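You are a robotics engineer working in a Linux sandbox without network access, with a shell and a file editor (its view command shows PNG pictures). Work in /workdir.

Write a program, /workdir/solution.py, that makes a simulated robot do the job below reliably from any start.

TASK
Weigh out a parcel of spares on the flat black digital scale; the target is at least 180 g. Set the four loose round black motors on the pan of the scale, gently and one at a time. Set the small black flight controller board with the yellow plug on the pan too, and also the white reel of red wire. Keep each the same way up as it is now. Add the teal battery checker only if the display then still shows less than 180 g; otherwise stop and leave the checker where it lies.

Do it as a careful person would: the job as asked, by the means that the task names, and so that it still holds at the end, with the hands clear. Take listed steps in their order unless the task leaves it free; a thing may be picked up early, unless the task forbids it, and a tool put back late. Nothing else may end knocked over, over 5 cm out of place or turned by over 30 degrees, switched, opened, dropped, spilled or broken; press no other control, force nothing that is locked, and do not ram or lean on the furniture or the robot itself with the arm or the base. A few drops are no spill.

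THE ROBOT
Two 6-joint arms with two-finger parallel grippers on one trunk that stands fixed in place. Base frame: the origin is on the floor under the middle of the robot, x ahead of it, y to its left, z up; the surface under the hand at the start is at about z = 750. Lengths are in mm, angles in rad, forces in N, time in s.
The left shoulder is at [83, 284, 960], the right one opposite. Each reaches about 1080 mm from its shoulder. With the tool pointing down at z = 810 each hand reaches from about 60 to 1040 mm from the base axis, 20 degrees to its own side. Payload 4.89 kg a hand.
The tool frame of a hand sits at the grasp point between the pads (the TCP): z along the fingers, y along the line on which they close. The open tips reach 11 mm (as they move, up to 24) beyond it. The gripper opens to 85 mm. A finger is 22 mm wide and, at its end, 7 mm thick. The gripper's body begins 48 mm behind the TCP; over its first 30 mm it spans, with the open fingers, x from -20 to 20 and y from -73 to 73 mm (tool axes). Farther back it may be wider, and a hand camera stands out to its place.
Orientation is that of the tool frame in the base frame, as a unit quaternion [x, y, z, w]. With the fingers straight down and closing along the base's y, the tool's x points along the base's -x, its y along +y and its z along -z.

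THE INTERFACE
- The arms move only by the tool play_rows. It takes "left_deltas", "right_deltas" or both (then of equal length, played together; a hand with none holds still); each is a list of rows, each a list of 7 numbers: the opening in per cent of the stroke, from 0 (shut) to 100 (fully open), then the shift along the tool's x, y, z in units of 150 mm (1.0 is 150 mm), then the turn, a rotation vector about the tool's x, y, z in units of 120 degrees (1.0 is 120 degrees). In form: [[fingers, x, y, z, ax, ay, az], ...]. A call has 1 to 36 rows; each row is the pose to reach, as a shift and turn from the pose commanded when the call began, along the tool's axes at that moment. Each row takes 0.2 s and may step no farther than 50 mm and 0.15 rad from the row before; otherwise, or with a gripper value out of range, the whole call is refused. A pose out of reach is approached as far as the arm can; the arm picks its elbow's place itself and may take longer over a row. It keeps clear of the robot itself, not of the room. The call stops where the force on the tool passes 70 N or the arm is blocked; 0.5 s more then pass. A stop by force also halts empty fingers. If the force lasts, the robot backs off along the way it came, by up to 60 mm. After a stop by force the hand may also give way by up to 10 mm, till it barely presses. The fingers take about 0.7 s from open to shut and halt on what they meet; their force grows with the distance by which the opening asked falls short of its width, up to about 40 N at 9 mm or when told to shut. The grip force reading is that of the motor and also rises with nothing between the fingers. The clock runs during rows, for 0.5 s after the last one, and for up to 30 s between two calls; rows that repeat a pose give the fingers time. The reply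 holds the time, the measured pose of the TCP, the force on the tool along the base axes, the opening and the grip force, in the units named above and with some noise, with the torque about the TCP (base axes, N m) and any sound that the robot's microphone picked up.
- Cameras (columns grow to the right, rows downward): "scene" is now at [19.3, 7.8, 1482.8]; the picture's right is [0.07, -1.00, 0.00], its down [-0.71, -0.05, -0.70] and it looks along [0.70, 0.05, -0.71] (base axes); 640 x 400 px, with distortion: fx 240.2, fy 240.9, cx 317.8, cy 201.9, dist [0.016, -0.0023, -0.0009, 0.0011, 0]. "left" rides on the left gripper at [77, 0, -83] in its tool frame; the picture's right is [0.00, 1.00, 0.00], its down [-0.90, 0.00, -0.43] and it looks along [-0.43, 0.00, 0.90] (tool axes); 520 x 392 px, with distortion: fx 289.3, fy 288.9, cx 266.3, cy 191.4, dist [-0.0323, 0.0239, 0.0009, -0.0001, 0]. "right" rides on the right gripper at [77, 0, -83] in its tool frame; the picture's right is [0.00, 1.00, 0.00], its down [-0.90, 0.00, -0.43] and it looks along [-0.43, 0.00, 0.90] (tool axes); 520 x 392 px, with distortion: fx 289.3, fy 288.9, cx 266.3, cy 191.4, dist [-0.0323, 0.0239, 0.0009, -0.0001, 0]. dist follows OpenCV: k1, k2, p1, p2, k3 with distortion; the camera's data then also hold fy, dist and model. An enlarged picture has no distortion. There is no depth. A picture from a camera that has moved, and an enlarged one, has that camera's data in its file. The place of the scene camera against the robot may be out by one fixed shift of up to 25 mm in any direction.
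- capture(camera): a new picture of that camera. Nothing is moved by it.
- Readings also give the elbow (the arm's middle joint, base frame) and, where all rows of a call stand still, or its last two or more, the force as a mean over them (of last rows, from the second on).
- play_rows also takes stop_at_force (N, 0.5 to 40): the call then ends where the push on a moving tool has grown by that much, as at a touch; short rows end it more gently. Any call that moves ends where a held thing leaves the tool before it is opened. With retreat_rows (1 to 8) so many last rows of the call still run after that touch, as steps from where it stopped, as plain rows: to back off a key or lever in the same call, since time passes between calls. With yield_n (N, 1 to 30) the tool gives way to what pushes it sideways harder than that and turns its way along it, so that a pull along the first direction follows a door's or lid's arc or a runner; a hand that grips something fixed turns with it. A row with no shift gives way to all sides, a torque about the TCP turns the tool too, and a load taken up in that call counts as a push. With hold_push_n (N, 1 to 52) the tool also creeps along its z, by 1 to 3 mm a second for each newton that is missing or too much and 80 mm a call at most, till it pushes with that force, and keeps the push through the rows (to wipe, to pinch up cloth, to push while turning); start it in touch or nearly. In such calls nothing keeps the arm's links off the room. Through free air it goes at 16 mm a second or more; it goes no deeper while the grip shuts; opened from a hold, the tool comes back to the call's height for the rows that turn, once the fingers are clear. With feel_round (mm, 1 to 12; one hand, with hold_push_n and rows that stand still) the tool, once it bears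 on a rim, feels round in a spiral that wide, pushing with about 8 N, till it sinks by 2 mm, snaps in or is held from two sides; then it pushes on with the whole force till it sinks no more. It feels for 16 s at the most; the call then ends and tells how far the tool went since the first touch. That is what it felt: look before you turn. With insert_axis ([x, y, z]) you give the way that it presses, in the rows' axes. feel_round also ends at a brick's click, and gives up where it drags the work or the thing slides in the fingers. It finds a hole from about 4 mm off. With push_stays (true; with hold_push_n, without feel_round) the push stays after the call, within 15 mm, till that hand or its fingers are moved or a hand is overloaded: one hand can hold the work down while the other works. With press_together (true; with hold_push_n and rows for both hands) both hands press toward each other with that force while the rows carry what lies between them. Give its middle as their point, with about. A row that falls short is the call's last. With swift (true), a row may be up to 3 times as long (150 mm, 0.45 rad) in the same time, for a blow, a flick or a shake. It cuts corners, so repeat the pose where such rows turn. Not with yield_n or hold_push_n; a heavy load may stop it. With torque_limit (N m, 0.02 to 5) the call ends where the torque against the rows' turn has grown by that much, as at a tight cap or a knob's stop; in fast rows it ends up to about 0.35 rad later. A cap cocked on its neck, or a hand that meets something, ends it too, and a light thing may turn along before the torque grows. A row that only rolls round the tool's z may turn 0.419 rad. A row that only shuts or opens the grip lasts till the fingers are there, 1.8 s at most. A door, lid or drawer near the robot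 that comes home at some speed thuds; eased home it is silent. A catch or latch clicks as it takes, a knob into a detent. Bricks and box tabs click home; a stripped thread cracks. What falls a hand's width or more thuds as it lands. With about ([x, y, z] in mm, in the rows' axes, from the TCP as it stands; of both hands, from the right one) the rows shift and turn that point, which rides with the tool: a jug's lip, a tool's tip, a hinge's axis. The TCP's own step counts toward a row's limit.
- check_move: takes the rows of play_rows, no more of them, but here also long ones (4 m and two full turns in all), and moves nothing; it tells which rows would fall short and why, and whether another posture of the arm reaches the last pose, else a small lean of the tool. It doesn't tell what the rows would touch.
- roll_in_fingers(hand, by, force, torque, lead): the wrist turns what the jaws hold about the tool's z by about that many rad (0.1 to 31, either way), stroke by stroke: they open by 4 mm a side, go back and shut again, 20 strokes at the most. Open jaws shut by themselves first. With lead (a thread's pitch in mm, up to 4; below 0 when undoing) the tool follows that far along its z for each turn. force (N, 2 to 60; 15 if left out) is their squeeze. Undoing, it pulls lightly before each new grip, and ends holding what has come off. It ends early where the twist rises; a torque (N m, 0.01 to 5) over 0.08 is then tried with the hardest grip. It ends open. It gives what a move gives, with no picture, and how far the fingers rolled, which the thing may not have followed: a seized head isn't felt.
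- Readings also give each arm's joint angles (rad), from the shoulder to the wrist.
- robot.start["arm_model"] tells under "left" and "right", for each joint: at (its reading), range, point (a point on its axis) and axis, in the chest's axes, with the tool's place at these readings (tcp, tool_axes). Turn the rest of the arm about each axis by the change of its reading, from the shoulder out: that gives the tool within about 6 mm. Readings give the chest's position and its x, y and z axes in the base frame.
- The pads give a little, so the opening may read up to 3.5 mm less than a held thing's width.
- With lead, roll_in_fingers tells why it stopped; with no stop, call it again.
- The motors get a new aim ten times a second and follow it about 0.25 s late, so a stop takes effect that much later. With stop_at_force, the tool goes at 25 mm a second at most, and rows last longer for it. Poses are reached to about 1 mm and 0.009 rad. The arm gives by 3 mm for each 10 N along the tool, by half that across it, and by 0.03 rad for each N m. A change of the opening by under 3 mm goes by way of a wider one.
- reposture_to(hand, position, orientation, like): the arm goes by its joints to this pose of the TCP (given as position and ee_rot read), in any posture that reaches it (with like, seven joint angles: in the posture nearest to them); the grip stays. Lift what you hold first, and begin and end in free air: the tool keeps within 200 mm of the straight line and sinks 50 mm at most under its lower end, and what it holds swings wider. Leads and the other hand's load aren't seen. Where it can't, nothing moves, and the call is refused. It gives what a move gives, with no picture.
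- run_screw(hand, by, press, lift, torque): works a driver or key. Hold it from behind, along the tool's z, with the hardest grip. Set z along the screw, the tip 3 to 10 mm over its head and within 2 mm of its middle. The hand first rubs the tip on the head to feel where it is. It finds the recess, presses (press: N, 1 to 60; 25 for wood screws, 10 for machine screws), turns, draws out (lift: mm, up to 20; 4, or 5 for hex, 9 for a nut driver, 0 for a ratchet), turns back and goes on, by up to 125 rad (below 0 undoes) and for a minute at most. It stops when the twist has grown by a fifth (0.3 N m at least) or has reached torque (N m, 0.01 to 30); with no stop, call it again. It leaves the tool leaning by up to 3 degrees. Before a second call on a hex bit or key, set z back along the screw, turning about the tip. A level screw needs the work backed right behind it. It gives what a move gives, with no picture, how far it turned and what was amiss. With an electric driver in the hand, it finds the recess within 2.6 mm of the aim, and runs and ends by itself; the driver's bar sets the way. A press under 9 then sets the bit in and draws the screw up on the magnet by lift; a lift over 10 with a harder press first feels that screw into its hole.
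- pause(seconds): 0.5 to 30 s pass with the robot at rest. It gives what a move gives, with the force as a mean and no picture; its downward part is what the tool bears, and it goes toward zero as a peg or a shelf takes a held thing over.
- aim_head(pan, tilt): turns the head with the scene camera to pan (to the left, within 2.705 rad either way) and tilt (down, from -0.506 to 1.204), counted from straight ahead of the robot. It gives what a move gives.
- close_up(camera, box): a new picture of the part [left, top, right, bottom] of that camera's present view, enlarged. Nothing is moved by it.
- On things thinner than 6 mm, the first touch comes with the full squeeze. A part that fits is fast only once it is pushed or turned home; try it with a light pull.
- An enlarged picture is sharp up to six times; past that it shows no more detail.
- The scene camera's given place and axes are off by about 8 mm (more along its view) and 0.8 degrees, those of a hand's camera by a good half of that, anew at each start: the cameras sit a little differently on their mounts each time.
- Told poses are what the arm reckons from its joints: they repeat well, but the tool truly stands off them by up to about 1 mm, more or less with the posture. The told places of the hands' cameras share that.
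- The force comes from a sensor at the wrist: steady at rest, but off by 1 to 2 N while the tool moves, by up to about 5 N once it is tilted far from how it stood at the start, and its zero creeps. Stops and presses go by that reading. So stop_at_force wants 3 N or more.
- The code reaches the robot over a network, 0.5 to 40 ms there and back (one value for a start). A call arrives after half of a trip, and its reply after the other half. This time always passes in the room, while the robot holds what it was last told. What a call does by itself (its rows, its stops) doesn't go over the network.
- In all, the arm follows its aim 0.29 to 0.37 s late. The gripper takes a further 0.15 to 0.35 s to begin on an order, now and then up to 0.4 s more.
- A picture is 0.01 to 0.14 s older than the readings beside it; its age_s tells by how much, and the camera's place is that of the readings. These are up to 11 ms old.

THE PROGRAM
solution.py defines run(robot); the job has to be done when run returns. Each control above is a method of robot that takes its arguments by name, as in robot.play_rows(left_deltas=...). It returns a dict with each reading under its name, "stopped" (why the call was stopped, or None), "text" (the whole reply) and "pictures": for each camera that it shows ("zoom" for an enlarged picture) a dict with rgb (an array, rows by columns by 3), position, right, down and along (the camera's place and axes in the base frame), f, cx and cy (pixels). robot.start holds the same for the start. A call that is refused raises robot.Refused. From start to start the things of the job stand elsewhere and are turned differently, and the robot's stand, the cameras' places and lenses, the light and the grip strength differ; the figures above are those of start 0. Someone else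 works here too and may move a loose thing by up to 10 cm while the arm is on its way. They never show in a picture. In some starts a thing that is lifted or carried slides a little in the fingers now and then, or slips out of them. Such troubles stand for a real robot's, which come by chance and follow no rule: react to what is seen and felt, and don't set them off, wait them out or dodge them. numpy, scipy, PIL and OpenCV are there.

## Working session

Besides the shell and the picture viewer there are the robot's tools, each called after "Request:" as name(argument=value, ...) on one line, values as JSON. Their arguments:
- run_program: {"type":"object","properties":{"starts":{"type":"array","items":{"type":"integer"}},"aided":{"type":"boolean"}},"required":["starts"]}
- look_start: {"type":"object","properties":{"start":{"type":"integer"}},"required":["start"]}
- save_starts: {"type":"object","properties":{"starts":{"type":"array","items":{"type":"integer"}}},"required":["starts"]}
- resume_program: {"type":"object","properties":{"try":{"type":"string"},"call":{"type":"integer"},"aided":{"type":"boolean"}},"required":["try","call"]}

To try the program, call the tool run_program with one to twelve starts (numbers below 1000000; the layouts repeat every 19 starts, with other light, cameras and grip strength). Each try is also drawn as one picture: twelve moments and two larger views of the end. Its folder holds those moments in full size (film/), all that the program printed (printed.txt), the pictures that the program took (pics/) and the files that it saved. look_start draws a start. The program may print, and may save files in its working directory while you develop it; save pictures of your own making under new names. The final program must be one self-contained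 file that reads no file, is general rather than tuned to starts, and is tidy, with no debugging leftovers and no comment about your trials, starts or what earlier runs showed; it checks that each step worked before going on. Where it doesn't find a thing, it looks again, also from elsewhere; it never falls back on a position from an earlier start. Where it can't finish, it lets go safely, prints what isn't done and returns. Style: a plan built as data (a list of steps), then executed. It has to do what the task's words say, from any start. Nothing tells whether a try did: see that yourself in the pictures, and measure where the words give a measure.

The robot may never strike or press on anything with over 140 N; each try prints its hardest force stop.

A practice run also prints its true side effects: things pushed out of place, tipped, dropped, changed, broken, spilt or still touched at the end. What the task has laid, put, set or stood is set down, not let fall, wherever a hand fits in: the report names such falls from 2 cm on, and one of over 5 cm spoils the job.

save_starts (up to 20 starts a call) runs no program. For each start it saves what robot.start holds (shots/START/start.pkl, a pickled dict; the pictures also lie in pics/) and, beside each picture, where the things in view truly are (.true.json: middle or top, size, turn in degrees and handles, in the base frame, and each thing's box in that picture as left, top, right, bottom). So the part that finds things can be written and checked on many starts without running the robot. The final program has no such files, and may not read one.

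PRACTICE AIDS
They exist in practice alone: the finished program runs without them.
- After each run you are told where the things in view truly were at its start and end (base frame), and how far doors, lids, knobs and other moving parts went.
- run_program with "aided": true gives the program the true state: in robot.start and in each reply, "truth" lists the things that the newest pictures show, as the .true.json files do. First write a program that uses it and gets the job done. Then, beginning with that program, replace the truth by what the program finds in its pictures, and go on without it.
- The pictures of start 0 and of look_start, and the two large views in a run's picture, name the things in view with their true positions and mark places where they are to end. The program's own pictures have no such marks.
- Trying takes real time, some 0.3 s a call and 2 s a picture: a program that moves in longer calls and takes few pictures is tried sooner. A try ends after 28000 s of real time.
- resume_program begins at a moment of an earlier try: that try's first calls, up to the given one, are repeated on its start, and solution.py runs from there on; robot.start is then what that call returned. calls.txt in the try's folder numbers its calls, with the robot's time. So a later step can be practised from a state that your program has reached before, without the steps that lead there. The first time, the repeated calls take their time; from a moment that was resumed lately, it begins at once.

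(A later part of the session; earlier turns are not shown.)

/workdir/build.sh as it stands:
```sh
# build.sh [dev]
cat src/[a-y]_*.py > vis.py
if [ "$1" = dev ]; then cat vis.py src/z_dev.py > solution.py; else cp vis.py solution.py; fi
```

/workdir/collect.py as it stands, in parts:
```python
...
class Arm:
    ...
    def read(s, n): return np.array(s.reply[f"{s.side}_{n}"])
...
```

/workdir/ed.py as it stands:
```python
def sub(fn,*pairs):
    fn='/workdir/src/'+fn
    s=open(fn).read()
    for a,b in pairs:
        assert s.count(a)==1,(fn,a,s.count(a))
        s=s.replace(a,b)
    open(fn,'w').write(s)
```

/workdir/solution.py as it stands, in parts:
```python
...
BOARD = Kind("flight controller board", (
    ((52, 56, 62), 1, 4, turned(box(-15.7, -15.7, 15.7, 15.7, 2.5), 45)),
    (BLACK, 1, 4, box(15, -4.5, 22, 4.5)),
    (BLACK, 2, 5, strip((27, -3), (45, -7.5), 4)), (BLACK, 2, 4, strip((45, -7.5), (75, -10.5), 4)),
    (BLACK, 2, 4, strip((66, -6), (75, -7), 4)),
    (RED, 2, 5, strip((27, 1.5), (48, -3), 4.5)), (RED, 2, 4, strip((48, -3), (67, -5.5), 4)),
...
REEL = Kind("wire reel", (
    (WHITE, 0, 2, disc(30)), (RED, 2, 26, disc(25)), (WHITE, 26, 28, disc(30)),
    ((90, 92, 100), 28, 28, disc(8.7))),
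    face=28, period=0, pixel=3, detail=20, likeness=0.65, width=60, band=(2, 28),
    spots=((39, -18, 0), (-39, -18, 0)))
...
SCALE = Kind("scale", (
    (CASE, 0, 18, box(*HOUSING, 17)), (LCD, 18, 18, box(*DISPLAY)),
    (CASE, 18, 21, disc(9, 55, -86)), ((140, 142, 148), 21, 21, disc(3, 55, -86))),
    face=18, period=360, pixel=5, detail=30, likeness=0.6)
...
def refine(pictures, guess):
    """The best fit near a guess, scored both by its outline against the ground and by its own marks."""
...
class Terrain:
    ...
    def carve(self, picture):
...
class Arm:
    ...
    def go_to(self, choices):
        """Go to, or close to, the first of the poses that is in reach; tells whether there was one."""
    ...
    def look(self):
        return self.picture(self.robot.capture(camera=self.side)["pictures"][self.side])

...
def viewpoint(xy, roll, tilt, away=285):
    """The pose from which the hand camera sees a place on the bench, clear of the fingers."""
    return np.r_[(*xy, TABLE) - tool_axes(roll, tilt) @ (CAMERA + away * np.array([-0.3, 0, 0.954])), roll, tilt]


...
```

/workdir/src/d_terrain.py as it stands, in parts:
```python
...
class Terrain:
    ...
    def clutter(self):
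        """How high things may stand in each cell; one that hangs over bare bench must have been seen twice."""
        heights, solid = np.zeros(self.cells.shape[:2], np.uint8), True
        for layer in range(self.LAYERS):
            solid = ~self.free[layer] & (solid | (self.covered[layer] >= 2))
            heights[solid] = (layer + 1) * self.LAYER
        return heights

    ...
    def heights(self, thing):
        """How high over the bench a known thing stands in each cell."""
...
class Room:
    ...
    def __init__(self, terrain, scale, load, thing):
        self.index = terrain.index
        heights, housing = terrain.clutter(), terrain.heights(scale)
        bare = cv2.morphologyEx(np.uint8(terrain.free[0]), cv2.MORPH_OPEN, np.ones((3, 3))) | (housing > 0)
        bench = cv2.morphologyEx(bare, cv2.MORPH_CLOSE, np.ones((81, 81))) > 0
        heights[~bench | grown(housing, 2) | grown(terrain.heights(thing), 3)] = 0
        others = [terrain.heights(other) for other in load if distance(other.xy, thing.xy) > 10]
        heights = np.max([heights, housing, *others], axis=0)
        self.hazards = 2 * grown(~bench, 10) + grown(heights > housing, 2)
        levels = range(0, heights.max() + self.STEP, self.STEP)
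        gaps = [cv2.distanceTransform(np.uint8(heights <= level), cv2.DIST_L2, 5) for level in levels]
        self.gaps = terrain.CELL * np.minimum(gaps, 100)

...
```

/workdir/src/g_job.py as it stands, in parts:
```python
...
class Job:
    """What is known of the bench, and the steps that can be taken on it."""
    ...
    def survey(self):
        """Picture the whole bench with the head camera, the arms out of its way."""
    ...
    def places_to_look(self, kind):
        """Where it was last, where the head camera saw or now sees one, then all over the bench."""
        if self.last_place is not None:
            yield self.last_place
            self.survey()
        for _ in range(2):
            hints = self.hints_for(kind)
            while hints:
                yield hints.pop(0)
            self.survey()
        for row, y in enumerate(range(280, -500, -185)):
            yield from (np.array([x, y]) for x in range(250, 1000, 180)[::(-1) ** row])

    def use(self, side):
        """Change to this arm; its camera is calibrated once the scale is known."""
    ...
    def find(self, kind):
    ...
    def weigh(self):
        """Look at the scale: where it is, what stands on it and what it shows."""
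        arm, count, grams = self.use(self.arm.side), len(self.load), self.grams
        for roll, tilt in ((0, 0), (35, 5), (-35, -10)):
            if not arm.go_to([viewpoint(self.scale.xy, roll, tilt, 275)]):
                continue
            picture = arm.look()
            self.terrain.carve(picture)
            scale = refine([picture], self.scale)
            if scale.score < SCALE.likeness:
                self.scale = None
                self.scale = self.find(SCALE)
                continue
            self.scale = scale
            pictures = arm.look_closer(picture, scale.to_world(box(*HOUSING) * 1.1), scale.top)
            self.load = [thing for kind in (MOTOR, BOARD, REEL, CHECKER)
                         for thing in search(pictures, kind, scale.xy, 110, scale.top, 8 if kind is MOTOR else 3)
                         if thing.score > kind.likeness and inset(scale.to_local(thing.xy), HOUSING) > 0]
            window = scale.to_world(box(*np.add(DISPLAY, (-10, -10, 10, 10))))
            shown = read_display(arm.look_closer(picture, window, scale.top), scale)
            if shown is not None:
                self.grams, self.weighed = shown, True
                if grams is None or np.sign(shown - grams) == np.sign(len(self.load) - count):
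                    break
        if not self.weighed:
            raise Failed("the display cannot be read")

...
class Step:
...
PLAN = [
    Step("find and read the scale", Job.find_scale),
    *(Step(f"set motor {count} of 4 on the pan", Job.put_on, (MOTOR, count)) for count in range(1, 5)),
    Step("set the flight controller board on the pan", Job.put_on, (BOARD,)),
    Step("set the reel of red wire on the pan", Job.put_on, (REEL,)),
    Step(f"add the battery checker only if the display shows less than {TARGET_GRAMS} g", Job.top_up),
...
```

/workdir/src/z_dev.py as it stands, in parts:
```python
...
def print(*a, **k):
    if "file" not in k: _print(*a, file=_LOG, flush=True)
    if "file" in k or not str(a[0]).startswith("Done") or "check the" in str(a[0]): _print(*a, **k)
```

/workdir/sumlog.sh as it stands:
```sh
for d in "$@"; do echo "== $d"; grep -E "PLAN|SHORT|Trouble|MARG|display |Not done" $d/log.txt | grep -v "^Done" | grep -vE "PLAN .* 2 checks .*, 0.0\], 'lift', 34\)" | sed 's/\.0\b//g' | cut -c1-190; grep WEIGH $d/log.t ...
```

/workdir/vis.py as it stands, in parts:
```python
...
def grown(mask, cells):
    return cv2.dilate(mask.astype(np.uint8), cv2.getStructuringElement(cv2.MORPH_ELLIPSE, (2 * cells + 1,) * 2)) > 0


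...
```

View /workdir/view/m.png

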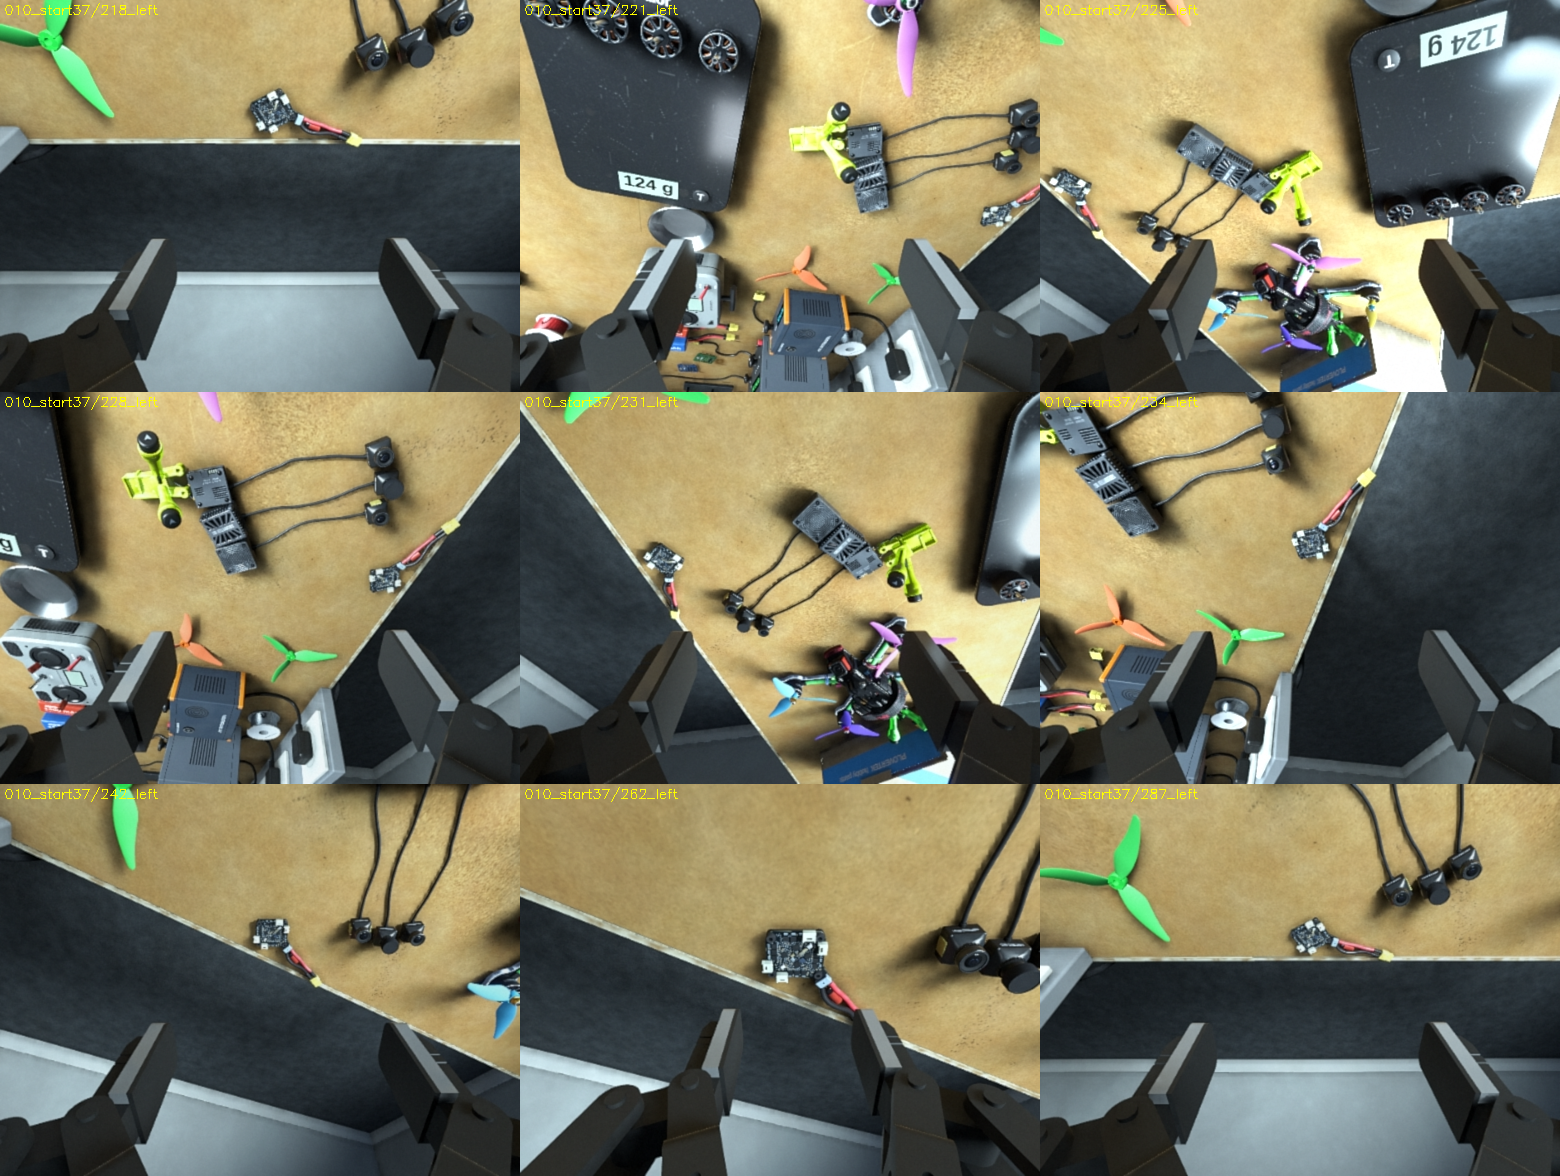

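```bash
cd /workdir && grep -n "ndimage" src/*.py | head; python3 - <<'E'
from ed import sub
sub('d_terrain.py',
('''        heights, housing = terrain.clutter(), terrain.heights(scale)
''','''        heights, housing, own = terrain.clutter(), terrain.heights(scale), terrain.heights(thing)
'''),
('''        heights[~bench | grown(housing, 2) | grown(terrain.heights(thing), 3)] = 0
''','''        heights[~bench | grown(housing, 2) | grown(own, 3)] = 0
        heights *= ndimage.binary_propagation((heights > 0) & ~grown(own, 8), mask=heights > 0)   # drops its shadow
'''))
E
cat > slips.py <<'E'
import sys,re,glob,numpy as np
for d in sys.argv[1:]:
    L=open(d+'/log.txt').read().split('\n'); plan=None
    for i,l in enumerate(L):
        if l.startswith('PLAN') and 'None' not in l: plan=l
        if l.startswith('Trouble') and ('slipped' in l or ('held thing' in l and 'row 1 ' not in l)):
            j=max(k for k in range(i) if L[k].startswith('  play') and ('held thing' in L[k] or ' w 0.0' in L[k] or ' w 0.1' in L[k]))
            lists=[eval(x) for x in re.findall(r'\[[-\d., ]+\]',plan)]
            pos=eval(re.findall(r'\[[-\d., ]+\]',L[j])[1])
            nxt=next((x for x in L[i:] if x.startswith('PLAN')),'')
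            g,b,r=map(np.array,lists[:3])
            print(d[5:],plan.split()[2][:5],'from grip %.0f to rest %.0f dz %.0f'%(np.linalg.norm(pos[:2]-g[:2]),np.linalg.norm(pos[:2]-r[:2]),pos[2]-g[2]),re.findall(r'row \d+',l),pos[:2],re.findall(r'\(.*?\)',nxt)[:1])
E
python3 slips.py runs/00[789]_* runs/010_*
```

```text
src/a_head.py:13:from scipy import ndimage
007_start13 motor from grip 101 to rest 188 dz 35 ['row 7'] [426.1, 109.4] ['(407.3,151.5,y17,s0.57)']
007_start13 wire from grip 1 to rest 556 dz 85 ['row 7'] [256.1, -271.3] ['(255.3,-271.7,y0,s0.87)']
009_start23 motor from grip 186 to rest 200 dz 35 ['row 10'] [481.7, 21.0] ['(465.2,-53.7,y31,s0.56)']
009_start23 motor from grip 2 to rest 341 dz 34 [] [322.1, -84.1] ['(322.9,-85.6,y2,s0.57)']
009_start27 motor from grip 0 to rest 377 dz 34 [] [529.7, -112.4] ['(533.2,-112.6,y-3,s0.62)']
009_start28 wire from grip 427 to rest 131 dz 34 ['row 19'] [492.3, 31.2] ['(444.1,-61.8,y0,s0.87)']
010_start23 motor from grip 1 to rest 386 dz 35 [] [442.1, -161.3] ['(442.3,-161.0,y32,s0.56)']
010_start23 motor from grip 194 to rest 193 dz 35 ['row 10'] [481.1, 29.1] ['(469.6,-25.5,y32,s0.57)']
010_start25 motor from grip 0 to rest 321 dz 34 ['row 5'] [259.9, -35.6] ['(257.5,-33.7,y-3,s0.58)']
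010_start25 wire from grip 1 to rest 478 dz 34 ['row 5'] [407.3, -383.8] ['(401.6,-383.4,y0,s0.86)']
010_start29 fligh from grip 165 to rest 236 dz 44 ['row 9'] [796.8, 74.7] ['(896.7,78.5,y155,s0.77)']
010_start35 motor from grip 143 to rest 153 dz 34 ['row 9'] [411.4, 120.7] ['(399.3,113.7,y12,s0.59)']
010_start36 motor from grip 103 to rest 158 dz 34 ['row 7'] [484.2, 28.1] ['(440.6,-57.8,y32,s0.58)']
010_start36 motor from grip 151 to rest 106 dz 34 ['row 9'] [427.2, 114.3] ['(358.2,88.3,y5,s0.61)']
010_start37 fligh from grip 1 to rest 461 dz 90 ['row 7'] [946.6, 107.4] ['(951.0,108.0,y77,s0.68)']
```

```bash
cd /workdir && cat runs/00[789]_*/log.txt runs/01[02]_*/log.txt | grep -o "WEIGH [0-9]* scale([^)]*)" | sed 's/.*s\(0\.[0-9]*\))/\1/' | sort | uniq -c | head -8; cat runs/00[789]_*/log.txt runs/01[02]_*/log.txt | grep "^ low" | awk '{print substr($2,1,4), $NF}' | sed 's/ .*s\(0\.[0-9]*\))/ \1/' | sort | awk '{a[$1]=a[$1]" "$2} END{for(k in a) print k, substr(a[k],1,60)}'; cat runs/00[789]_*/log.txt runs/01[02]_*/log.txt | grep "^PLAN" | grep -o "[a-z ]*([^)]*s0\.[0-9]*)" | sed 's/(.*s\(0\.[0-9]*\))/ \1/' | awk '{print $2,$3}' | sort | awk '{a[$1]=a[$1]" "$2} END{for(k in a) print k, substr(a[k],1,60)}'
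python3 - <<'E'
from ed import sub
sub('g_job.py',
('''        arm, count, grams = self.use(self.arm.side), len(self.load), self.grams
        for roll, tilt in ((0, 0), (35, 5), (-35, -10)):
            if not arm.go_to([viewpoint(self.scale.xy, roll, tilt, 275)]):
                continue
            picture = arm.look()
            self.terrain.carve(picture)
            scale = refine([picture], self.scale)
            if scale.score < SCALE.likeness:
                self.scale = None
                self.scale = self.find(SCALE)
                continue
            self.scale = scale
''','''        count, grams = len(self.load), self.grams
        for roll, tilt in ((0, 0), (35, 5), (-35, -10)):
            self.scale = self.scale or self.find(SCALE)
            arm = self.use(self.arm.side)
            if not arm.go_to([viewpoint(self.scale.xy, roll, tilt, 275)]):
                continue
            picture = arm.look()
            self.terrain.carve(picture)
            scale = refine([picture], self.scale)
            if scale.score < 0.8 * SCALE.likeness:
                self.scale, self.weighed = None, False
                continue
            self.scale = scale
'''),
('''        self.survey()
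        self.scale = self.find(SCALE)
        self.weigh()
''','''        self.survey()
        self.weigh()
'''))
E
cat > faults.py <<'E'

# ---- fault injection (development only)
_hf2 = Job.hints_for
def hints_for(self, kind):
    return [] if kind in (BOARD, REEL) else _hf2(self, kind)
Job.hints_for = hints_for
_po = Job.top_up
def top_up(self):
    self.scale = replace(self.scale, xy=self.scale.xy + 40); self.weighed = False
    _po(self)
PLAN[-2] = Step("top", top_up)
E
sh build.sh dev; cat faults.py >> solution.py;  python3 -c "import solution"; rm -f log.txt
```

```text
      1 0.67
      2 0.68
      2 0.69
      7 0.70
      2 0.71
     12 0.72
      2 0.73
      5 0.74
moto  0.03 0.08 0.43 0.44 0.47 0.48 0.48 0.50 0.50 0.50 0.51 0.51
batt  0.84 0.88
wire  0.74 0.76 0.78 0.80 0.81 0.81 0.81 0.82 0.82 0.83 0.83 0.84
flig  0.58 0.62 0.63 0.63 0.64 0.65 0.65 0.67 0.67 0.67 0.67 0.68
fligh  0.64 0.66 0.67 0.68 0.68 0.70 0.70 0.71 0.71 0.72 0.73 0.73
motor  0.49 0.50 0.50 0.51 0.52 0.52 0.52 0.52 0.52 0.53 0.53 0.53
wire  0.82 0.86 0.86 0.86 0.86 0.87 0.87 0.87 0.87 0.87 0.87 0.87
batte  0.84 0.86
```

Request:
run_program(starts=[41])

```text
start 41: the program ran to its end; ended at 551 s after 430 calls; force stops 0; side effects: none; picture: runs/013_start41/film.png
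truly, at the start (base frame, mm): wire reel middle [361.0, -376.0, 764.0], turned 16.0 degrees; digital scale pan top [590.0, 165.0, 768.0], turned 0.0 degrees; flight controller board middle [1009.0, 120.0, 754.0], turned -158.0 degrees; pitch stick middle [639.0, -184.0, 804.0], turned to 0.0 degrees (shut -25.0, open 25.0); blue prop nut middle [701.0, 398.0, 789.0], turned -90.0 degrees; power supply switch middle [809.0, -339.0, 866.0], turned to -18.0 degrees (shut -18.0, open 18.0); yellow propeller middle [697.0, 410.0, 784.0], turned -90.0 degrees; front battery strap middle [796.0, 382.0, 796.0], turned to 0.0 degrees (shut -20.0, open 20.0); pitch stick gimbal middle [639.0, -184.0, 786.0], turned to -0.0 degrees (shut -22.0, open 22.0); radio power switch middle [609.0, -143.0, 799.0], turned to -18.0 degrees (shut -18.0, open 18.0); rear right motor middle [701.0, 398.0, 772.0], turned to -0.0 degrees (shut 0.0, open 360.0); green prop nut middle [765.0, 280.0, 789.0], turned -90.0 degrees; rear battery strap middle [799.0, 420.0, 786.0], turned to 0.0 degrees (shut -20.0, open 20.0); drone's battery socket middle [738.0, 488.0, 791.0], turned 61.0 degrees; pink propeller middle [749.0, 280.0, 784.0], turned -90.0 degrees; throttle stick middle [621.0, -98.0, 802.0], turned to -25.0 degrees (shut -25.0, open 25.0)
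truly, at the end (base frame, mm): wire reel middle [632.0, 127.0, 782.0], turned -14.0 degrees; digital scale pan top [590.0, 165.0, 768.0], turned 0.0 degrees; flight controller board middle [555.0, 170.0, 772.0], turned 140.0 degrees; spare motor middle [649.0, 218.0, 770.0], turned 28.0 degrees; spare motor middle [535.0, 218.0, 770.0], turned -5.0 degrees; spare motor middle [609.0, 218.0, 770.0], turned -13.0 degrees; spare motor middle [571.0, 217.0, 770.0], turned -6.0 degrees; flux brush middle [575.0, -476.0, 758.0], turned 88.0 degrees; battery pack middle [608.0, -322.0, 766.0], turned 3.0 degrees; spare motor's bell middle [535.0, 218.0, 780.0], turned to -0.0 degrees (shut 0.0, open 360.0); speed controller board middle [650.0, -510.0, 753.0], turned -82.0 degrees; battery checker middle [350.0, -190.0, 761.0], turned -90.0 degrees; spare motor's bell middle [571.0, 217.0, 780.0], turned to 0.0 degrees (shut 0.0, open 360.0); battery pack middle [610.0, -265.0, 764.0], turned -4.0 degrees; blue prop nut middle [701.0, 398.0, 789.0], turned -90.0 degrees; yellow propeller middle [697.0, 410.0, 784.0], turned -90.0 degrees
truly, parts that move: pitch stick turns from -25 (shut) to 25 (open) degrees: 0 at the start, 0 to 0 on the way, 0 at the end; power supply switch turns from -18 (shut) to 18 (open) degrees: -18 at the start, -18 to -18 on the way, -18 at the end; front battery strap turns from -20 (shut) to 20 (open) degrees: 0 at the start, 0 to 0 on the way, 0 at the end; pitch stick gimbal turns from -22 (shut) to 22 (open) degrees: -0 at the start, -0 to -0 on the way, -0 at the end; radio power switch turns from -18 (shut) to 18 (open) degrees: -18 at the start, -18 to -18 on the way, -18 at the end; rear right motor turns from 0 (shut) to 360 (open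) degrees: -0 at the start, -0 to -0 on the way, -0 at the end; rear battery strap turns from -20 (shut) to 20 (open) degrees: 0 at the start, 0 to 0 on the way, 0 at the end; throttle stick turns from -25 (shut) to 25 (open) degrees: -25 at the start, -25 to -25 on the way, -25 at the end
Done: check the parcel; 227 g.
```

```bash
cd /workdir && sh sumlog.sh runs/013_*; grep -E "^ search|hints|WEIGH" runs/013_start41/log.txt | cut -c1-140 | tail -50; tail -12 solution.py
```

```text
== runs/013_start41
PLAN left fligh(1004,110.2,y68,s0.78) 1.3s 17 checks ([1003, 112, 776, 113, 35], [823, 18, 810, 52, 35], [544, 173, 794, 52, 35], 'lift', 34)
WEIGH 227 scale(591,147.3,y0,s0.80) [('motor', [-55, 70], 0.62), ('motor', [-19, 70], 0.56), ('motor', [18, 71], 0.53), ('motor', [58, 70], 0.5), ('fligh', [-47, 26], 0.8), ('wire ', [42, -20], 0.87)]
 hints scale [[610.0, 149.0], [179.0, -236.0], [179.0, 233.0]]
 search scale(586.0,150.3,y0,s0.84)
WEIGH 0 scale(591.0,147.0,y0,s0.84) []
 hints motor [[515.0, -24.0], [345.0, 85.0], [326.0, 172.0], [397.0, -121.0]]
 search motor(496.8,-24.0,y28,s0.51)
WEIGH 31 scale(591.0,147.3,y0,s0.85) [('motor', [58.0, 70.0], 0.48)]
 search motor(311.0,171.4,y33,s0.58) motor(328.9,84.9,y28,s0.57)
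WEIGH 62 scale(590.7,146.7,y0,s0.85) [('motor', [19.0, 71.0], 0.52), ('motor', [58.0, 71.0], 0.49)]
 search motor(310.6,171.9,y35,s0.58)
WEIGH 93 scale(591.3,147.0,y0,s0.85) [('motor', [-19.0, 70.0], 0.54), ('motor', [18.0, 71.0], 0.53), ('motor', [58.0, 71.0], 0.49)]
 search motor(376.6,-120.3,y15,s0.57)
WEIGH 124 scale(589.3,146.3,y0,s0.79) [('motor', [-55.0, 71.0], 0.57), ('motor', [-18.0, 71.0], 0.56), ('motor', [19.0, 72.0], 0.54), ('moto
 search fligh(243.5,245.5,y350,s0.36)
 search fligh(537.7,289.0,y225,s0.35) fligh(404.3,180.5,y6,s0.27)
 search fligh(553.8,287.0,y357,s0.38)
 search fligh(929.5,226.0,y152,s0.34) fligh(849.5,358.8,y269,s0.33)
 search fligh(1051.0,252.2,y185,s0.31) fligh(927.7,366.3,y-0,s0.27)
 search fligh(1004.0,110.2,y68,s0.78) fligh(1050.5,-19.3,y168,s0.30)
WEIGH 137 scale(591.3,147.0,y0,s0.86) [('motor', [-55.0, 70.0], 0.62), ('motor', [-19.0, 70.0], 0.55), ('motor', [18.0, 71.0], 0.52), ('moto
 search
 search
 search wire (591.6,214.6,y0,s0.34)
 search
 search
 search
 search
 search
 search
 search
 search
 search
 search wire (616.8,-145.4,y0,s0.39) wire (592.8,-91.8,y0,s0.38)
 search
 search
 search wire (951.6,-255.4,y0,s0.49)
 search
 search wire (603.2,-192.0,y0,s0.36)
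 search wire (360.2,-377.0,y0,s0.85)
 search wire (360.0,-376.8,y0,s0.89)
WEIGH 227 scale(589.3,146.3,y0,s0.74) [('motor', [-55.0, 71.0], 0.56), ('motor', [19.0, 72.0], 0.56), ('motor', [-18.0, 71.0], 0.55), ('moto
 hints scale [[611.0, 149.0], [179.0, -236.0], [179.0, 233.0]]
 search scale(591.3,147.0,y0,s0.80)
WEIGH 227 scale(592.3,146.7,y-1,s0.81) [('motor', [-58.0, 70.0], 0.54), ('motor', [-22.0, 70.0], 0.51), ('motor', [15.0, 72.0], 0.5), ('moto
WEIGH 227 scale(591.0,147.3,y0,s0.80) [('motor', [-55.0, 70.0], 0.62), ('motor', [-19.0, 70.0], 0.56), ('motor', [18.0, 71.0], 0.53), ('moto
    if "file" in k or not str(a[0]).startswith("Done") or "check the" in str(a[0]): _print(*a, **k)

# ---- fault injection (development only)
_hf2 = Job.hints_for
def hints_for(self, kind):
    return [] if kind in (BOARD, REEL) else _hf2(self, kind)
Job.hints_for = hints_for
_po = Job.top_up
def top_up(self):
    self.scale = replace(self.scale, xy=self.scale.xy + 40); self.weighed = False
    _po(self)
PLAN[-2] = Step("top", top_up)
```

```bash
cd /workdir && sh build.sh dev && python3 -c "import solution"; rm -f log.txt; grep -c "fault injection" solution.py
```

```text
0
```

Request:
run_program(starts=[42,43,44,45,46,47,48,49,50,51,52,53])

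```text
start 42: the program ran to its end; ended at 499 s after 278 calls; force stops 0; side effects: none; picture: runs/014_start42/film.png
truly, at the start (base frame, mm): wire reel middle [397.0, -369.0, 764.0], turned -125.0 degrees; digital scale pan top [540.0, 165.0, 768.0], turned 0.0 degrees; flight controller board middle [936.0, 115.0, 754.0], turned -30.0 degrees; spare motor middle [442.0, -162.0, 752.0], turned -167.0 degrees; spare motor middle [252.0, -60.0, 752.0], turned 96.0 degrees; spare motor middle [415.0, 25.0, 752.0], turned 107.0 degrees; green prop nut middle [715.0, 281.0, 789.0], turned -90.0 degrees; pink propeller middle [699.0, 280.0, 784.0], turned -90.0 degrees; front right motor middle [715.0, 281.0, 772.0], turned to -0.0 degrees (shut 0.0, open 360.0); front battery strap middle [746.0, 382.0, 796.0], turned to 0.0 degrees (shut -20.0, open 20.0); blue prop nut middle [651.0, 398.0, 789.0], turned -90.0 degrees; yellow propeller middle [647.0, 410.0, 784.0], turned -90.0 degrees; neon aerial holder middle [694.0, 167.0, 782.0], turned 25.0 degrees; rear battery strap middle [749.0, 420.0, 786.0], turned to 0.0 degrees (shut -20.0, open 20.0); rear right motor middle [651.0, 398.0, 772.0], turned to -0.0 degrees (shut 0.0, open 360.0); pitch stick middle [589.0, -184.0, 804.0], turned to 0.0 degrees (shut -25.0, open 25.0)
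truly, at the end (base frame, mm): wire reel middle [501.0, 126.0, 782.0], turned -67.0 degrees; digital scale pan top [540.0, 165.0, 768.0], turned 0.0 degrees; flight controller board middle [573.0, 175.0, 772.0], turned -37.0 degrees; spare motor middle [524.0, 218.0, 770.0], turned -167.0 degrees; spare motor middle [487.0, 220.0, 770.0], turned 66.0 degrees; spare motor middle [558.0, 218.0, 770.0], turned 107.0 degrees; spare motor middle [598.0, 217.0, 770.0], turned -169.0 degrees; flux brush middle [525.0, -476.0, 758.0], turned 88.0 degrees; battery pack middle [558.0, -322.0, 766.0], turned 3.0 degrees; speed controller board middle [600.0, -510.0, 753.0], turned -82.0 degrees; spare motor's bell middle [487.0, 220.0, 780.0], turned to 0.6 degrees (shut 0.0, open 360.0); blue prop nut middle [651.0, 398.0, 789.0], turned -90.0 degrees; yellow propeller middle [647.0, 410.0, 784.0], turned -90.0 degrees; battery pack middle [560.0, -265.0, 764.0], turned -4.0 degrees; test lead socket middle [613.0, -355.0, 754.0], turned -90.0 degrees; power board middle [635.0, -440.0, 753.0], turned -102.0 degrees
truly, parts that move: front right motor turns from 0 (shut) to 360 (open) degrees: -0 at the start, -0 to -0 on the way, -0 at the end; front battery strap turns from -20 (shut) to 20 (open) degrees: 0 at the start, 0 to 0 on the way, 0 at the end; rear battery strap turns from -20 (shut) to 20 (open) degrees: 0 at the start, 0 to 0 on the way, 0 at the end; rear right motor turns from 0 (shut) to 360 (open) degrees: -0 at the start, -0 to -0 on the way, -0 at the end; pitch stick turns from -25 (shut) to 25 (open) degrees: 0 at the start, 0 to 0 on the way, 0 at the end; radio power switch turns from -18 (shut) to 18 (open) degrees: -18 at the start, -18 to -18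 on the way, -18 at the end; pitch stick gimbal turns from -22 (shut) to 22 (open) degrees: -0 at the start, -0 to -0 on the way, -0 at the end; throttle stick turns from -25 (shut) to 25 (open) degrees: -25 at the start, -25 to -25 on the way, -25 at the end
Trouble (set motor 1 of 4 on the pan): the motor has slipped out.
Done: check the parcel; 227 g.

start 43: the program ran to its end; ended at 465 s after 321 calls; force stops 0; side effects: none; picture: runs/014_start43/film.png
truly, at the start (base frame, mm): wire reel middle [295.0, -266.0, 764.0], turned 172.0 degrees; digital scale pan top [540.0, 165.0, 768.0], turned 0.0 degrees; flight controller board middle [892.0, 69.0, 754.0], turned -101.0 degrees; spare motor middle [438.0, -2.0, 752.0], turned 73.0 degrees; spare motor middle [305.0, 69.0, 752.0], turned 87.0 degrees; spare motor middle [320.0, 252.0, 752.0], turned 122.0 degrees; pitch stick middle [589.0, -184.0, 804.0], turned to 0.0 degrees (shut -25.0, open 25.0); throttle stick middle [571.0, -98.0, 802.0], turned to -25.0 degrees (shut -25.0, open 25.0); radio power switch middle [559.0, -143.0, 799.0], turned to -18.0 degrees (shut -18.0, open 18.0); arm switch middle [615.0, -85.0, 799.0], turned to -18.0 degrees (shut -18.0, open 18.0); pitch stick gimbal middle [589.0, -184.0, 786.0], turned to -0.0 degrees (shut -22.0, open 22.0); throttle stick gimbal middle [579.0, -97.0, 786.0], turned to -0.0 degrees (shut -22.0, open 22.0); radio controller middle [596.0, -139.0, 769.0], turned -84.0 degrees; charger start key middle [769.0, -206.0, 808.0], slid to -0.0 (shut 0.0, open 2.0); charger mode dial middle [728.0, -207.0, 775.0], turned to 50.0 degrees (shut -50.0, open 50.0); charge lead socket middle [700.0, -151.0, 754.0], turned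 180.0 degrees
truly, at the end (base frame, mm): wire reel middle [502.0, 129.0, 782.0], turned -168.0 degrees; digital scale pan top [540.0, 165.0, 768.0], turned 0.0 degrees; flight controller board middle [573.0, 170.0, 772.0], turned -39.0 degrees; spare motor middle [597.0, 218.0, 770.0], turned 84.0 degrees; spare motor middle [557.0, 219.0, 770.0], turned 179.0 degrees; spare motor middle [483.0, 218.0, 770.0], turned 87.0 degrees; spare motor middle [521.0, 219.0, 770.0], turned 112.0 degrees; flux brush middle [525.0, -476.0, 758.0], turned 88.0 degrees; battery pack middle [558.0, -322.0, 766.0], turned 3.0 degrees; speed controller board middle [600.0, -510.0, 753.0], turned -82.0 degrees; spare motor's bell middle [483.0, 218.0, 780.0], turned to -0.1 degrees (shut 0.0, open 360.0); blue prop nut middle [651.0, 398.0, 789.0], turned -90.0 degrees; yellow propeller middle [647.0, 410.0, 784.0], turned -90.0 degrees; battery pack middle [560.0, -265.0, 764.0], turned -4.0 degrees; test lead socket middle [613.0, -355.0, 754.0], turned -90.0 degrees; spare motor's bell middle [521.0, 219.0, 780.0], turned to -0.3 degrees (shut 0.0, open 360.0)
truly, parts that move: pitch stick turns from -25 (shut) to 25 (open) degrees: 0 at the start, 0 to 0 on the way, 0 at the end; throttle stick turns from -25 (shut) to 25 (open) degrees: -25 at the start, -25 to -25 on the way, -25 at the end; radio power switch turns from -18 (shut) to 18 (open) degrees: -18 at the start, -18 to -18 on the way, -18 at the end; arm switch turns from -18 (shut) to 18 (open) degrees: -18 at the start, -18 to -18 on the way, -18 at the end; pitch stick gimbal turns from -22 (shut) to 22 (open) degrees: -0 at the start, -0 to -0 on the way, -0 at the end; throttle stick gimbal turns from -22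 (shut) to 22 (open) degrees: -0 at the start, -0 to -0 on the way, -0 at the end; charger start key slides from 0 (shut) to 2 (open) mm: -0 at the start, -0 to -0 on the way, -0 at the end; charger mode dial turns from -50 (shut) to 50 (open) degrees: 50 at the start, 50 to 50 on the way, 50 at the end
Trouble (set motor 3 of 4 on the pan): the fingers shut to 0 mm, which is not the motor.
Done: check the parcel; 228 g.

start 44: the program ran to its end; ended at 544 s after 349 calls; force stops 0; side effects: none; picture: runs/014_start44/film.png
truly, at the start (base frame, mm): wire reel middle [410.0, -386.0, 764.0], turned -131.0 degrees; digital scale pan top [490.0, 115.0, 768.0], turned 0.0 degrees; flight controller board middle [850.0, 16.0, 754.0], turned -82.0 degrees; spare motor middle [450.0, -65.0, 752.0], turned -176.0 degrees; spare motor middle [217.0, 172.0, 752.0], turned -158.0 degrees; power supply switch middle [709.0, -389.0, 866.0], turned to -18.0 degrees (shut -18.0, open 18.0); voltage dial middle [676.0, -389.0, 786.0], turned to -100.0 degrees (shut -100.0, open 100.0); bench power supply middle [748.0, -390.0, 802.0], turned -91.0 degrees; charger start key middle [719.0, -256.0, 808.0], slid to -0.0 (shut 0.0, open 2.0); blue pack's plug middle [623.0, -366.0, 754.0], turned -87.0 degrees; red pack's plug middle [623.0, -323.0, 754.0], turned -94.0 degrees; charger mode dial middle [678.0, -257.0, 775.0], turned to 50.0 degrees (shut -50.0, open 50.0); black battery wire middle [578.0, -363.0, 758.0]; red battery wire middle [579.0, -373.0, 758.0]; red battery wire middle [578.0, -325.0, 758.0]; black battery wire middle [579.0, -315.0, 758.0]
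truly, at the end (base frame, mm): wire reel middle [450.0, 77.0, 782.0], turned -91.0 degrees; digital scale pan top [490.0, 115.0, 768.0], turned 0.0 degrees; flight controller board middle [523.0, 123.0, 772.0], turned -41.0 degrees; spare motor middle [548.0, 168.0, 770.0], turned -176.0 degrees; spare motor middle [433.0, 168.0, 770.0], turned 134.0 degrees; spare motor middle [506.0, 168.0, 770.0], turned 106.0 degrees; spare motor middle [472.0, 168.0, 770.0], turned -160.0 degrees; battery pack middle [508.0, -372.0, 766.0], turned 3.0 degrees; flux brush middle [475.0, -526.0, 758.0], turned 88.0 degrees; battery pack middle [510.0, -315.0, 764.0], turned -4.0 degrees; test lead socket middle [563.0, -405.0, 754.0], turned -90.0 degrees; blue prop nut middle [601.0, 348.0, 789.0], turned -90.0 degrees; yellow propeller middle [597.0, 360.0, 784.0], turned -90.0 degrees; speed controller board middle [550.0, -560.0, 753.0], turned -82.0 degrees; red battery wire middle [579.0, -373.0, 758.0]; power board middle [585.0, -490.0, 753.0], turned -102.0 degrees
truly, parts that move: power supply switch turns from -18 (shut) to 18 (open) degrees: -18 at the start, -18 to -18 on the way, -18 at the end; voltage dial turns from -100 (shut) to 100 (open) degrees: -100 at the start, -100 to -100 on the way, -100 at the end; charger start key slides from 0 (shut) to 2 (open) mm: -0 at the start, -0 to -0 on the way, -0 at the end; charger mode dial turns from -50 (shut) to 50 (open) degrees: 50 at the start, 50 to 50 on the way, 50 at the end; pitch stick turns from -25 (shut) to 25 (open) degrees: 0 at the start, 0 to 0 on the way, 0 at the end; digital scale tare button slides from 0 (shut) to 2 (open) mm: -0 at the start, -0 to -0 on the way, -0 at the end; spare motor's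 bell turns from 0 (shut) to 360 (open) degrees: -0 at the start, -0.1 to 0.1 on the way, -0.1 at the end; front right motor turns from 0 (shut) to 360 (open) degrees: -0 at the start, -0 to -0 on the way, -0 at the end
Trouble (set motor 3 of 4 on the pan): the left arm fell short of a pose.
Trouble (set motor 3 of 4 on the pan): the fingers shut to 0 mm, which is not the motor.
Done: check the parcel; 227 g.

start 45: the program ran to its end; ended at 417 s after 231 calls; force stops 0; side effects: none; picture: runs/014_start45/film.png
truly, at the start (base frame, mm): wire reel middle [421.0, -131.0, 764.0], turned -87.0 degrees; digital scale pan top [540.0, 165.0, 768.0], turned 0.0 degrees; flight controller board middle [899.0, 87.0, 754.0], turned -144.0 degrees; spare motor middle [462.0, -26.0, 752.0], turned 146.0 degrees; pitch stick middle [589.0, -184.0, 804.0], turned to 0.0 degrees (shut -25.0, open 25.0); radio power switch middle [559.0, -143.0, 799.0], turned to -18.0 degrees (shut -18.0, open 18.0); blue prop nut middle [651.0, 398.0, 789.0], turned -90.0 degrees; front battery strap middle [746.0, 382.0, 796.0], turned to 0.0 degrees (shut -20.0, open 20.0); pitch stick gimbal middle [589.0, -184.0, 786.0], turned to -0.0 degrees (shut -22.0, open 22.0); yellow propeller middle [647.0, 410.0, 784.0], turned -90.0 degrees; rear battery strap middle [749.0, 420.0, 786.0], turned to 0.0 degrees (shut -20.0, open 20.0); drone's battery socket middle [688.0, 488.0, 791.0], turned 61.0 degrees; throttle stick middle [571.0, -98.0, 802.0], turned to -25.0 degrees (shut -25.0, open 25.0); black drone power wire middle [711.0, 470.0, 781.0]; rear right motor middle [651.0, 398.0, 772.0], turned to -0.0 degrees (shut 0.0, open 360.0); red drone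 power wire middle [708.0, 470.0, 778.0]
truly, at the end (base frame, mm): wire reel middle [581.0, 128.0, 782.0], turned -117.0 degrees; digital scale pan top [540.0, 165.0, 768.0], turned 0.0 degrees; flight controller board middle [507.0, 172.0, 772.0], turned 140.0 degrees; spare motor middle [559.0, 218.0, 770.0], turned 146.0 degrees; spare motor middle [520.0, 218.0, 770.0], turned -52.0 degrees; spare motor middle [599.0, 218.0, 770.0], turned -144.0 degrees; spare motor middle [486.0, 219.0, 770.0], turned -12.0 degrees; flux brush middle [525.0, -476.0, 758.0], turned 88.0 degrees; battery pack middle [558.0, -322.0, 766.0], turned 3.0 degrees; speed controller board middle [600.0, -510.0, 753.0], turned -82.0 degrees; spare motor's bell middle [486.0, 219.0, 780.0], turned to -0.2 degrees (shut 0.0, open 360.0); blue prop nut middle [651.0, 398.0, 789.0], turned -90.0 degrees; yellow propeller middle [647.0, 410.0, 784.0], turned -90.0 degrees; battery pack middle [560.0, -265.0, 764.0], turned -4.0 degrees; spare motor's bell middle [520.0, 218.0, 780.0], turned to -0.7 degrees (shut 0.0, open 360.0); test lead socket middle [613.0, -355.0, 754.0], turned -90.0 degrees
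truly, parts that move: pitch stick turns from -25 (shut) to 25 (open) degrees: 0 at the start, 0 to 0 on the way, 0 at the end; radio power switch turns from -18 (shut) to 18 (open) degrees: -18 at the start, -18 to -18 on the way, -18 at the end; front battery strap turns from -20 (shut) to 20 (open) degrees: 0 at the start, 0 to 0 on the way, 0 at the end; pitch stick gimbal turns from -22 (shut) to 22 (open) degrees: -0 at the start, -0 to -0 on the way, -0 at the end; rear battery strap turns from -20 (shut) to 20 (open) degrees: 0 at the start, 0 to 0 on the way, 0 at the end; throttle stick turns from -25 (shut) to 25 (open) degrees: -25 at the start, -25 to -25 on the way, -25 at the end; rear right motor turns from 0 (shut) to 360 (open) degrees: -0 at the start, -0 to -0 on the way, -0 at the end; arm switch turns from -18 (shut) to 18 (open) degrees: -18 at the start, -18 to -18 on the way, -18 at the end
Done: check the parcel; 227 g.

start 46: the program ran to its end; ended at 501 s after 298 calls; force stops 0; side effects: none; picture: runs/014_start46/film.png
truly, at the start (base frame, mm): wire reel middle [336.0, -263.0, 764.0], turned 87.0 degrees; digital scale pan top [590.0, 215.0, 768.0], turned 0.0 degrees; flight controller board middle [962.0, 128.0, 754.0], turned -86.0 degrees; spare motor middle [501.0, -29.0, 752.0], turned 87.0 degrees; spare motor middle [453.0, -95.0, 752.0], turned -151.0 degrees; spare motor middle [329.0, 49.0, 752.0], turned -92.0 degrees; pitch stick middle [639.0, -134.0, 804.0], turned to 0.0 degrees (shut -25.0, open 25.0); radio power switch middle [609.0, -93.0, 799.0], turned to -18.0 degrees (shut -18.0, open 18.0); pitch stick gimbal middle [639.0, -134.0, 786.0], turned to -0.0 degrees (shut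 -22.0, open 22.0); throttle stick middle [621.0, -48.0, 802.0], turned to -25.0 degrees (shut -25.0, open 25.0); battery pack middle [610.0, -215.0, 764.0], turned -4.0 degrees; radio controller middle [646.0, -89.0, 769.0], turned -84.0 degrees; throttle stick gimbal middle [629.0, -47.0, 786.0], turned to -0.0 degrees (shut -22.0, open 22.0); arm switch middle [665.0, -35.0, 799.0], turned to -18.0 degrees (shut -18.0, open 18.0); battery pack middle [608.0, -272.0, 766.0], turned 3.0 degrees; black battery wire middle [679.0, -215.0, 758.0]
truly, at the end (base frame, mm): wire reel middle [628.0, 179.0, 782.0], turned 57.0 degrees; digital scale pan top [590.0, 215.0, 768.0], turned 0.0 degrees; flight controller board middle [555.0, 221.0, 772.0], turned 142.0 degrees; spare motor middle [608.0, 269.0, 770.0], turned 87.0 degrees; spare motor middle [532.0, 269.0, 770.0], turned 179.0 degrees; spare motor middle [572.0, 268.0, 770.0], turned -92.0 degrees; spare motor middle [648.0, 267.0, 770.0], turned -140.0 degrees; flux brush middle [575.0, -426.0, 758.0], turned 88.0 degrees; spare motor's bell middle [532.0, 269.0, 780.0], turned to -0.1 degrees (shut 0.0, open 360.0); spare motor's bell middle [572.0, 268.0, 780.0], turned to 0.6 degrees (shut 0.0, open 360.0); spare motor's bell middle [608.0, 269.0, 780.0], turned to -0.6 degrees (shut 0.0, open 360.0); speed controller board middle [650.0, -460.0, 753.0], turned -82.0 degrees; battery pack middle [608.0, -272.0, 766.0], turned 3.0 degrees; blue prop nut middle [701.0, 448.0, 789.0], turned -90.0 degrees; soldering iron cord middle [660.0, -536.0, 757.0]; yellow propeller middle [697.0, 460.0, 784.0], turned -90.0 degrees
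truly, parts that move: pitch stick turns from -25 (shut) to 25 (open) degrees: 0 at the start, 0 to 0 on the way, 0 at the end; radio power switch turns from -18 (shut) to 18 (open) degrees: -18 at the start, -18 to -18 on the way, -18 at the end; pitch stick gimbal turns from -22 (shut) to 22 (open) degrees: -0 at the start, -0 to -0 on the way, -0 at the end; throttle stick turns from -25 (shut) to 25 (open) degrees: -25 at the start, -25 to -25 on the way, -25 at the end; throttle stick gimbal turns from -22 (shut) to 22 (open) degrees: -0 at the start, -0 to -0 on the way, -0 at the end; arm switch turns from -18 (shut) to 18 (open) degrees: -18 at the start, -18 to -18 on the way, -18 at the end; spare motor's bell turns from 0 (shut) to 360 (open) degrees: 0 at the start, -1 to 0 on the way, -0.1 at the end; rear right motor turns from 0 (shut) to 360 (open) degrees: -0 at the start, -0 to -0 on the way, -0 at the end
Trouble (set the flight controller board on the pan): the flight controller board has slipped out.
Done: check the parcel; 227 g.

start 47: the program ran to its end; ended at 471 s after 308 calls; force stops 0; side effects: none; picture: runs/014_start47/film.png
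truly, at the start (base frame, mm): wire reel middle [328.0, -363.0, 764.0], turned 89.0 degrees; digital scale pan top [540.0, 165.0, 768.0], turned 0.0 degrees; flight controller board middle [931.0, 116.0, 754.0], turned 15.0 degrees; spare motor middle [253.0, -85.0, 752.0], turned -34.0 degrees; spare motor middle [249.0, 42.0, 752.0], turned -54.0 degrees; power supply switch middle [759.0, -339.0, 866.0], turned to -18.0 degrees (shut -18.0, open 18.0); green prop nut middle [715.0, 281.0, 789.0], turned -90.0 degrees; blue prop nut middle [651.0, 398.0, 789.0], turned -90.0 degrees; pink propeller middle [699.0, 280.0, 784.0], turned -90.0 degrees; yellow propeller middle [647.0, 410.0, 784.0], turned -90.0 degrees; charger start key middle [769.0, -206.0, 808.0], slid to -0.0 (shut 0.0, open 2.0); front right motor middle [715.0, 281.0, 772.0], turned to -0.0 degrees (shut 0.0, open 360.0); voltage dial middle [726.0, -339.0, 786.0], turned to -100.0 degrees (shut -100.0, open 100.0); rear right motor middle [651.0, 398.0, 772.0], turned to -0.0 degrees (shut 0.0, open 360.0); front battery strap middle [746.0, 382.0, 796.0], turned to 0.0 degrees (shut -20.0, open 20.0); bench power supply middle [798.0, -340.0, 802.0], turned -91.0 degrees
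truly, at the end (base frame, mm): wire reel middle [500.0, 128.0, 782.0], turned 116.0 degrees; digital scale pan top [540.0, 165.0, 768.0], turned 0.0 degrees; flight controller board middle [576.0, 172.0, 772.0], turned -38.0 degrees; spare motor middle [556.0, 219.0, 770.0], turned 8.0 degrees; spare motor middle [481.0, 220.0, 770.0], turned -64.0 degrees; spare motor middle [522.0, 218.0, 770.0], turned -44.0 degrees; spare motor middle [598.0, 218.0, 770.0], turned 5.0 degrees; flux brush middle [525.0, -476.0, 758.0], turned 88.0 degrees; battery pack middle [558.0, -322.0, 766.0], turned 3.0 degrees; speed controller board middle [600.0, -510.0, 753.0], turned -82.0 degrees; spare motor's bell middle [481.0, 220.0, 780.0], turned to -0.4 degrees (shut 0.0, open 360.0); blue prop nut middle [651.0, 398.0, 789.0], turned -90.0 degrees; yellow propeller middle [647.0, 410.0, 784.0], turned -90.0 degrees; battery pack middle [560.0, -265.0, 764.0], turned -4.0 degrees; test lead socket middle [613.0, -355.0, 754.0], turned -90.0 degrees; spare motor's bell middle [522.0, 218.0, 780.0], turned to 0.0 degrees (shut 0.0, open 360.0)
truly, parts that move: power supply switch turns from -18 (shut) to 18 (open) degrees: -18 at the start, -18 to -18 on the way, -18 at the end; charger start key slides from 0 (shut) to 2 (open) mm: -0 at the start, -0 to -0 on the way, -0 at the end; front right motor turns from 0 (shut) to 360 (open) degrees: -0 at the start, -0 to -0 on the way, -0 at the end; voltage dial turns from -100 (shut) to 100 (open) degrees: -100 at the start, -100 to -100 on the way, -100 at the end; rear right motor turns from 0 (shut) to 360 (open) degrees: -0 at the start, -0 to -0 on the way, -0 at the end; front battery strap turns from -20 (shut) to 20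 (open) degrees: 0 at the start, 0 to 0 on the way, 0 at the end; charger mode dial turns from -50 (shut) to 50 (open) degrees: 50 at the start, 50 to 50 on the way, 50 at the end; pitch stick turns from -25 (shut) to 25 (open) degrees: 0 at the start, 0 to 0 on the way, 0 at the end
Done: check the parcel; 227 g.

start 48: the program ran to its end; ended at 481 s after 266 calls; force stops 0; side effects: none; picture: runs/014_start48/film.png
truly, at the start (base frame, mm): wire reel middle [362.0, -355.0, 764.0], turned -136.0 degrees; digital scale pan top [540.0, 165.0, 768.0], turned 0.0 degrees; flight controller board middle [952.0, 100.0, 754.0], turned -84.0 degrees; spare motor middle [444.0, -3.0, 752.0], turned -168.0 degrees; spare motor middle [315.0, -21.0, 752.0], turned 115.0 degrees; spare motor middle [302.0, 76.0, 752.0], turned 52.0 degrees; spare motor middle [400.0, 241.0, 752.0], turned 149.0 degrees; pitch stick middle [589.0, -184.0, 804.0], turned to 0.0 degrees (shut -25.0, open 25.0); radio power switch middle [559.0, -143.0, 799.0], turned to -18.0 degrees (shut -18.0, open 18.0); pitch stick gimbal middle [589.0, -184.0, 786.0], turned to -0.0 degrees (shut -22.0, open 22.0); throttle stick middle [571.0, -98.0, 802.0], turned to -25.0 degrees (shut -25.0, open 25.0); battery pack middle [560.0, -265.0, 764.0], turned -4.0 degrees; throttle stick gimbal middle [579.0, -97.0, 786.0], turned to -0.0 degrees (shut -22.0, open 22.0); radio controller middle [596.0, -139.0, 769.0], turned -84.0 degrees; arm switch middle [615.0, -85.0, 799.0], turned to -18.0 degrees (shut -18.0, open 18.0); battery pack middle [558.0, -322.0, 766.0], turned 3.0 degrees
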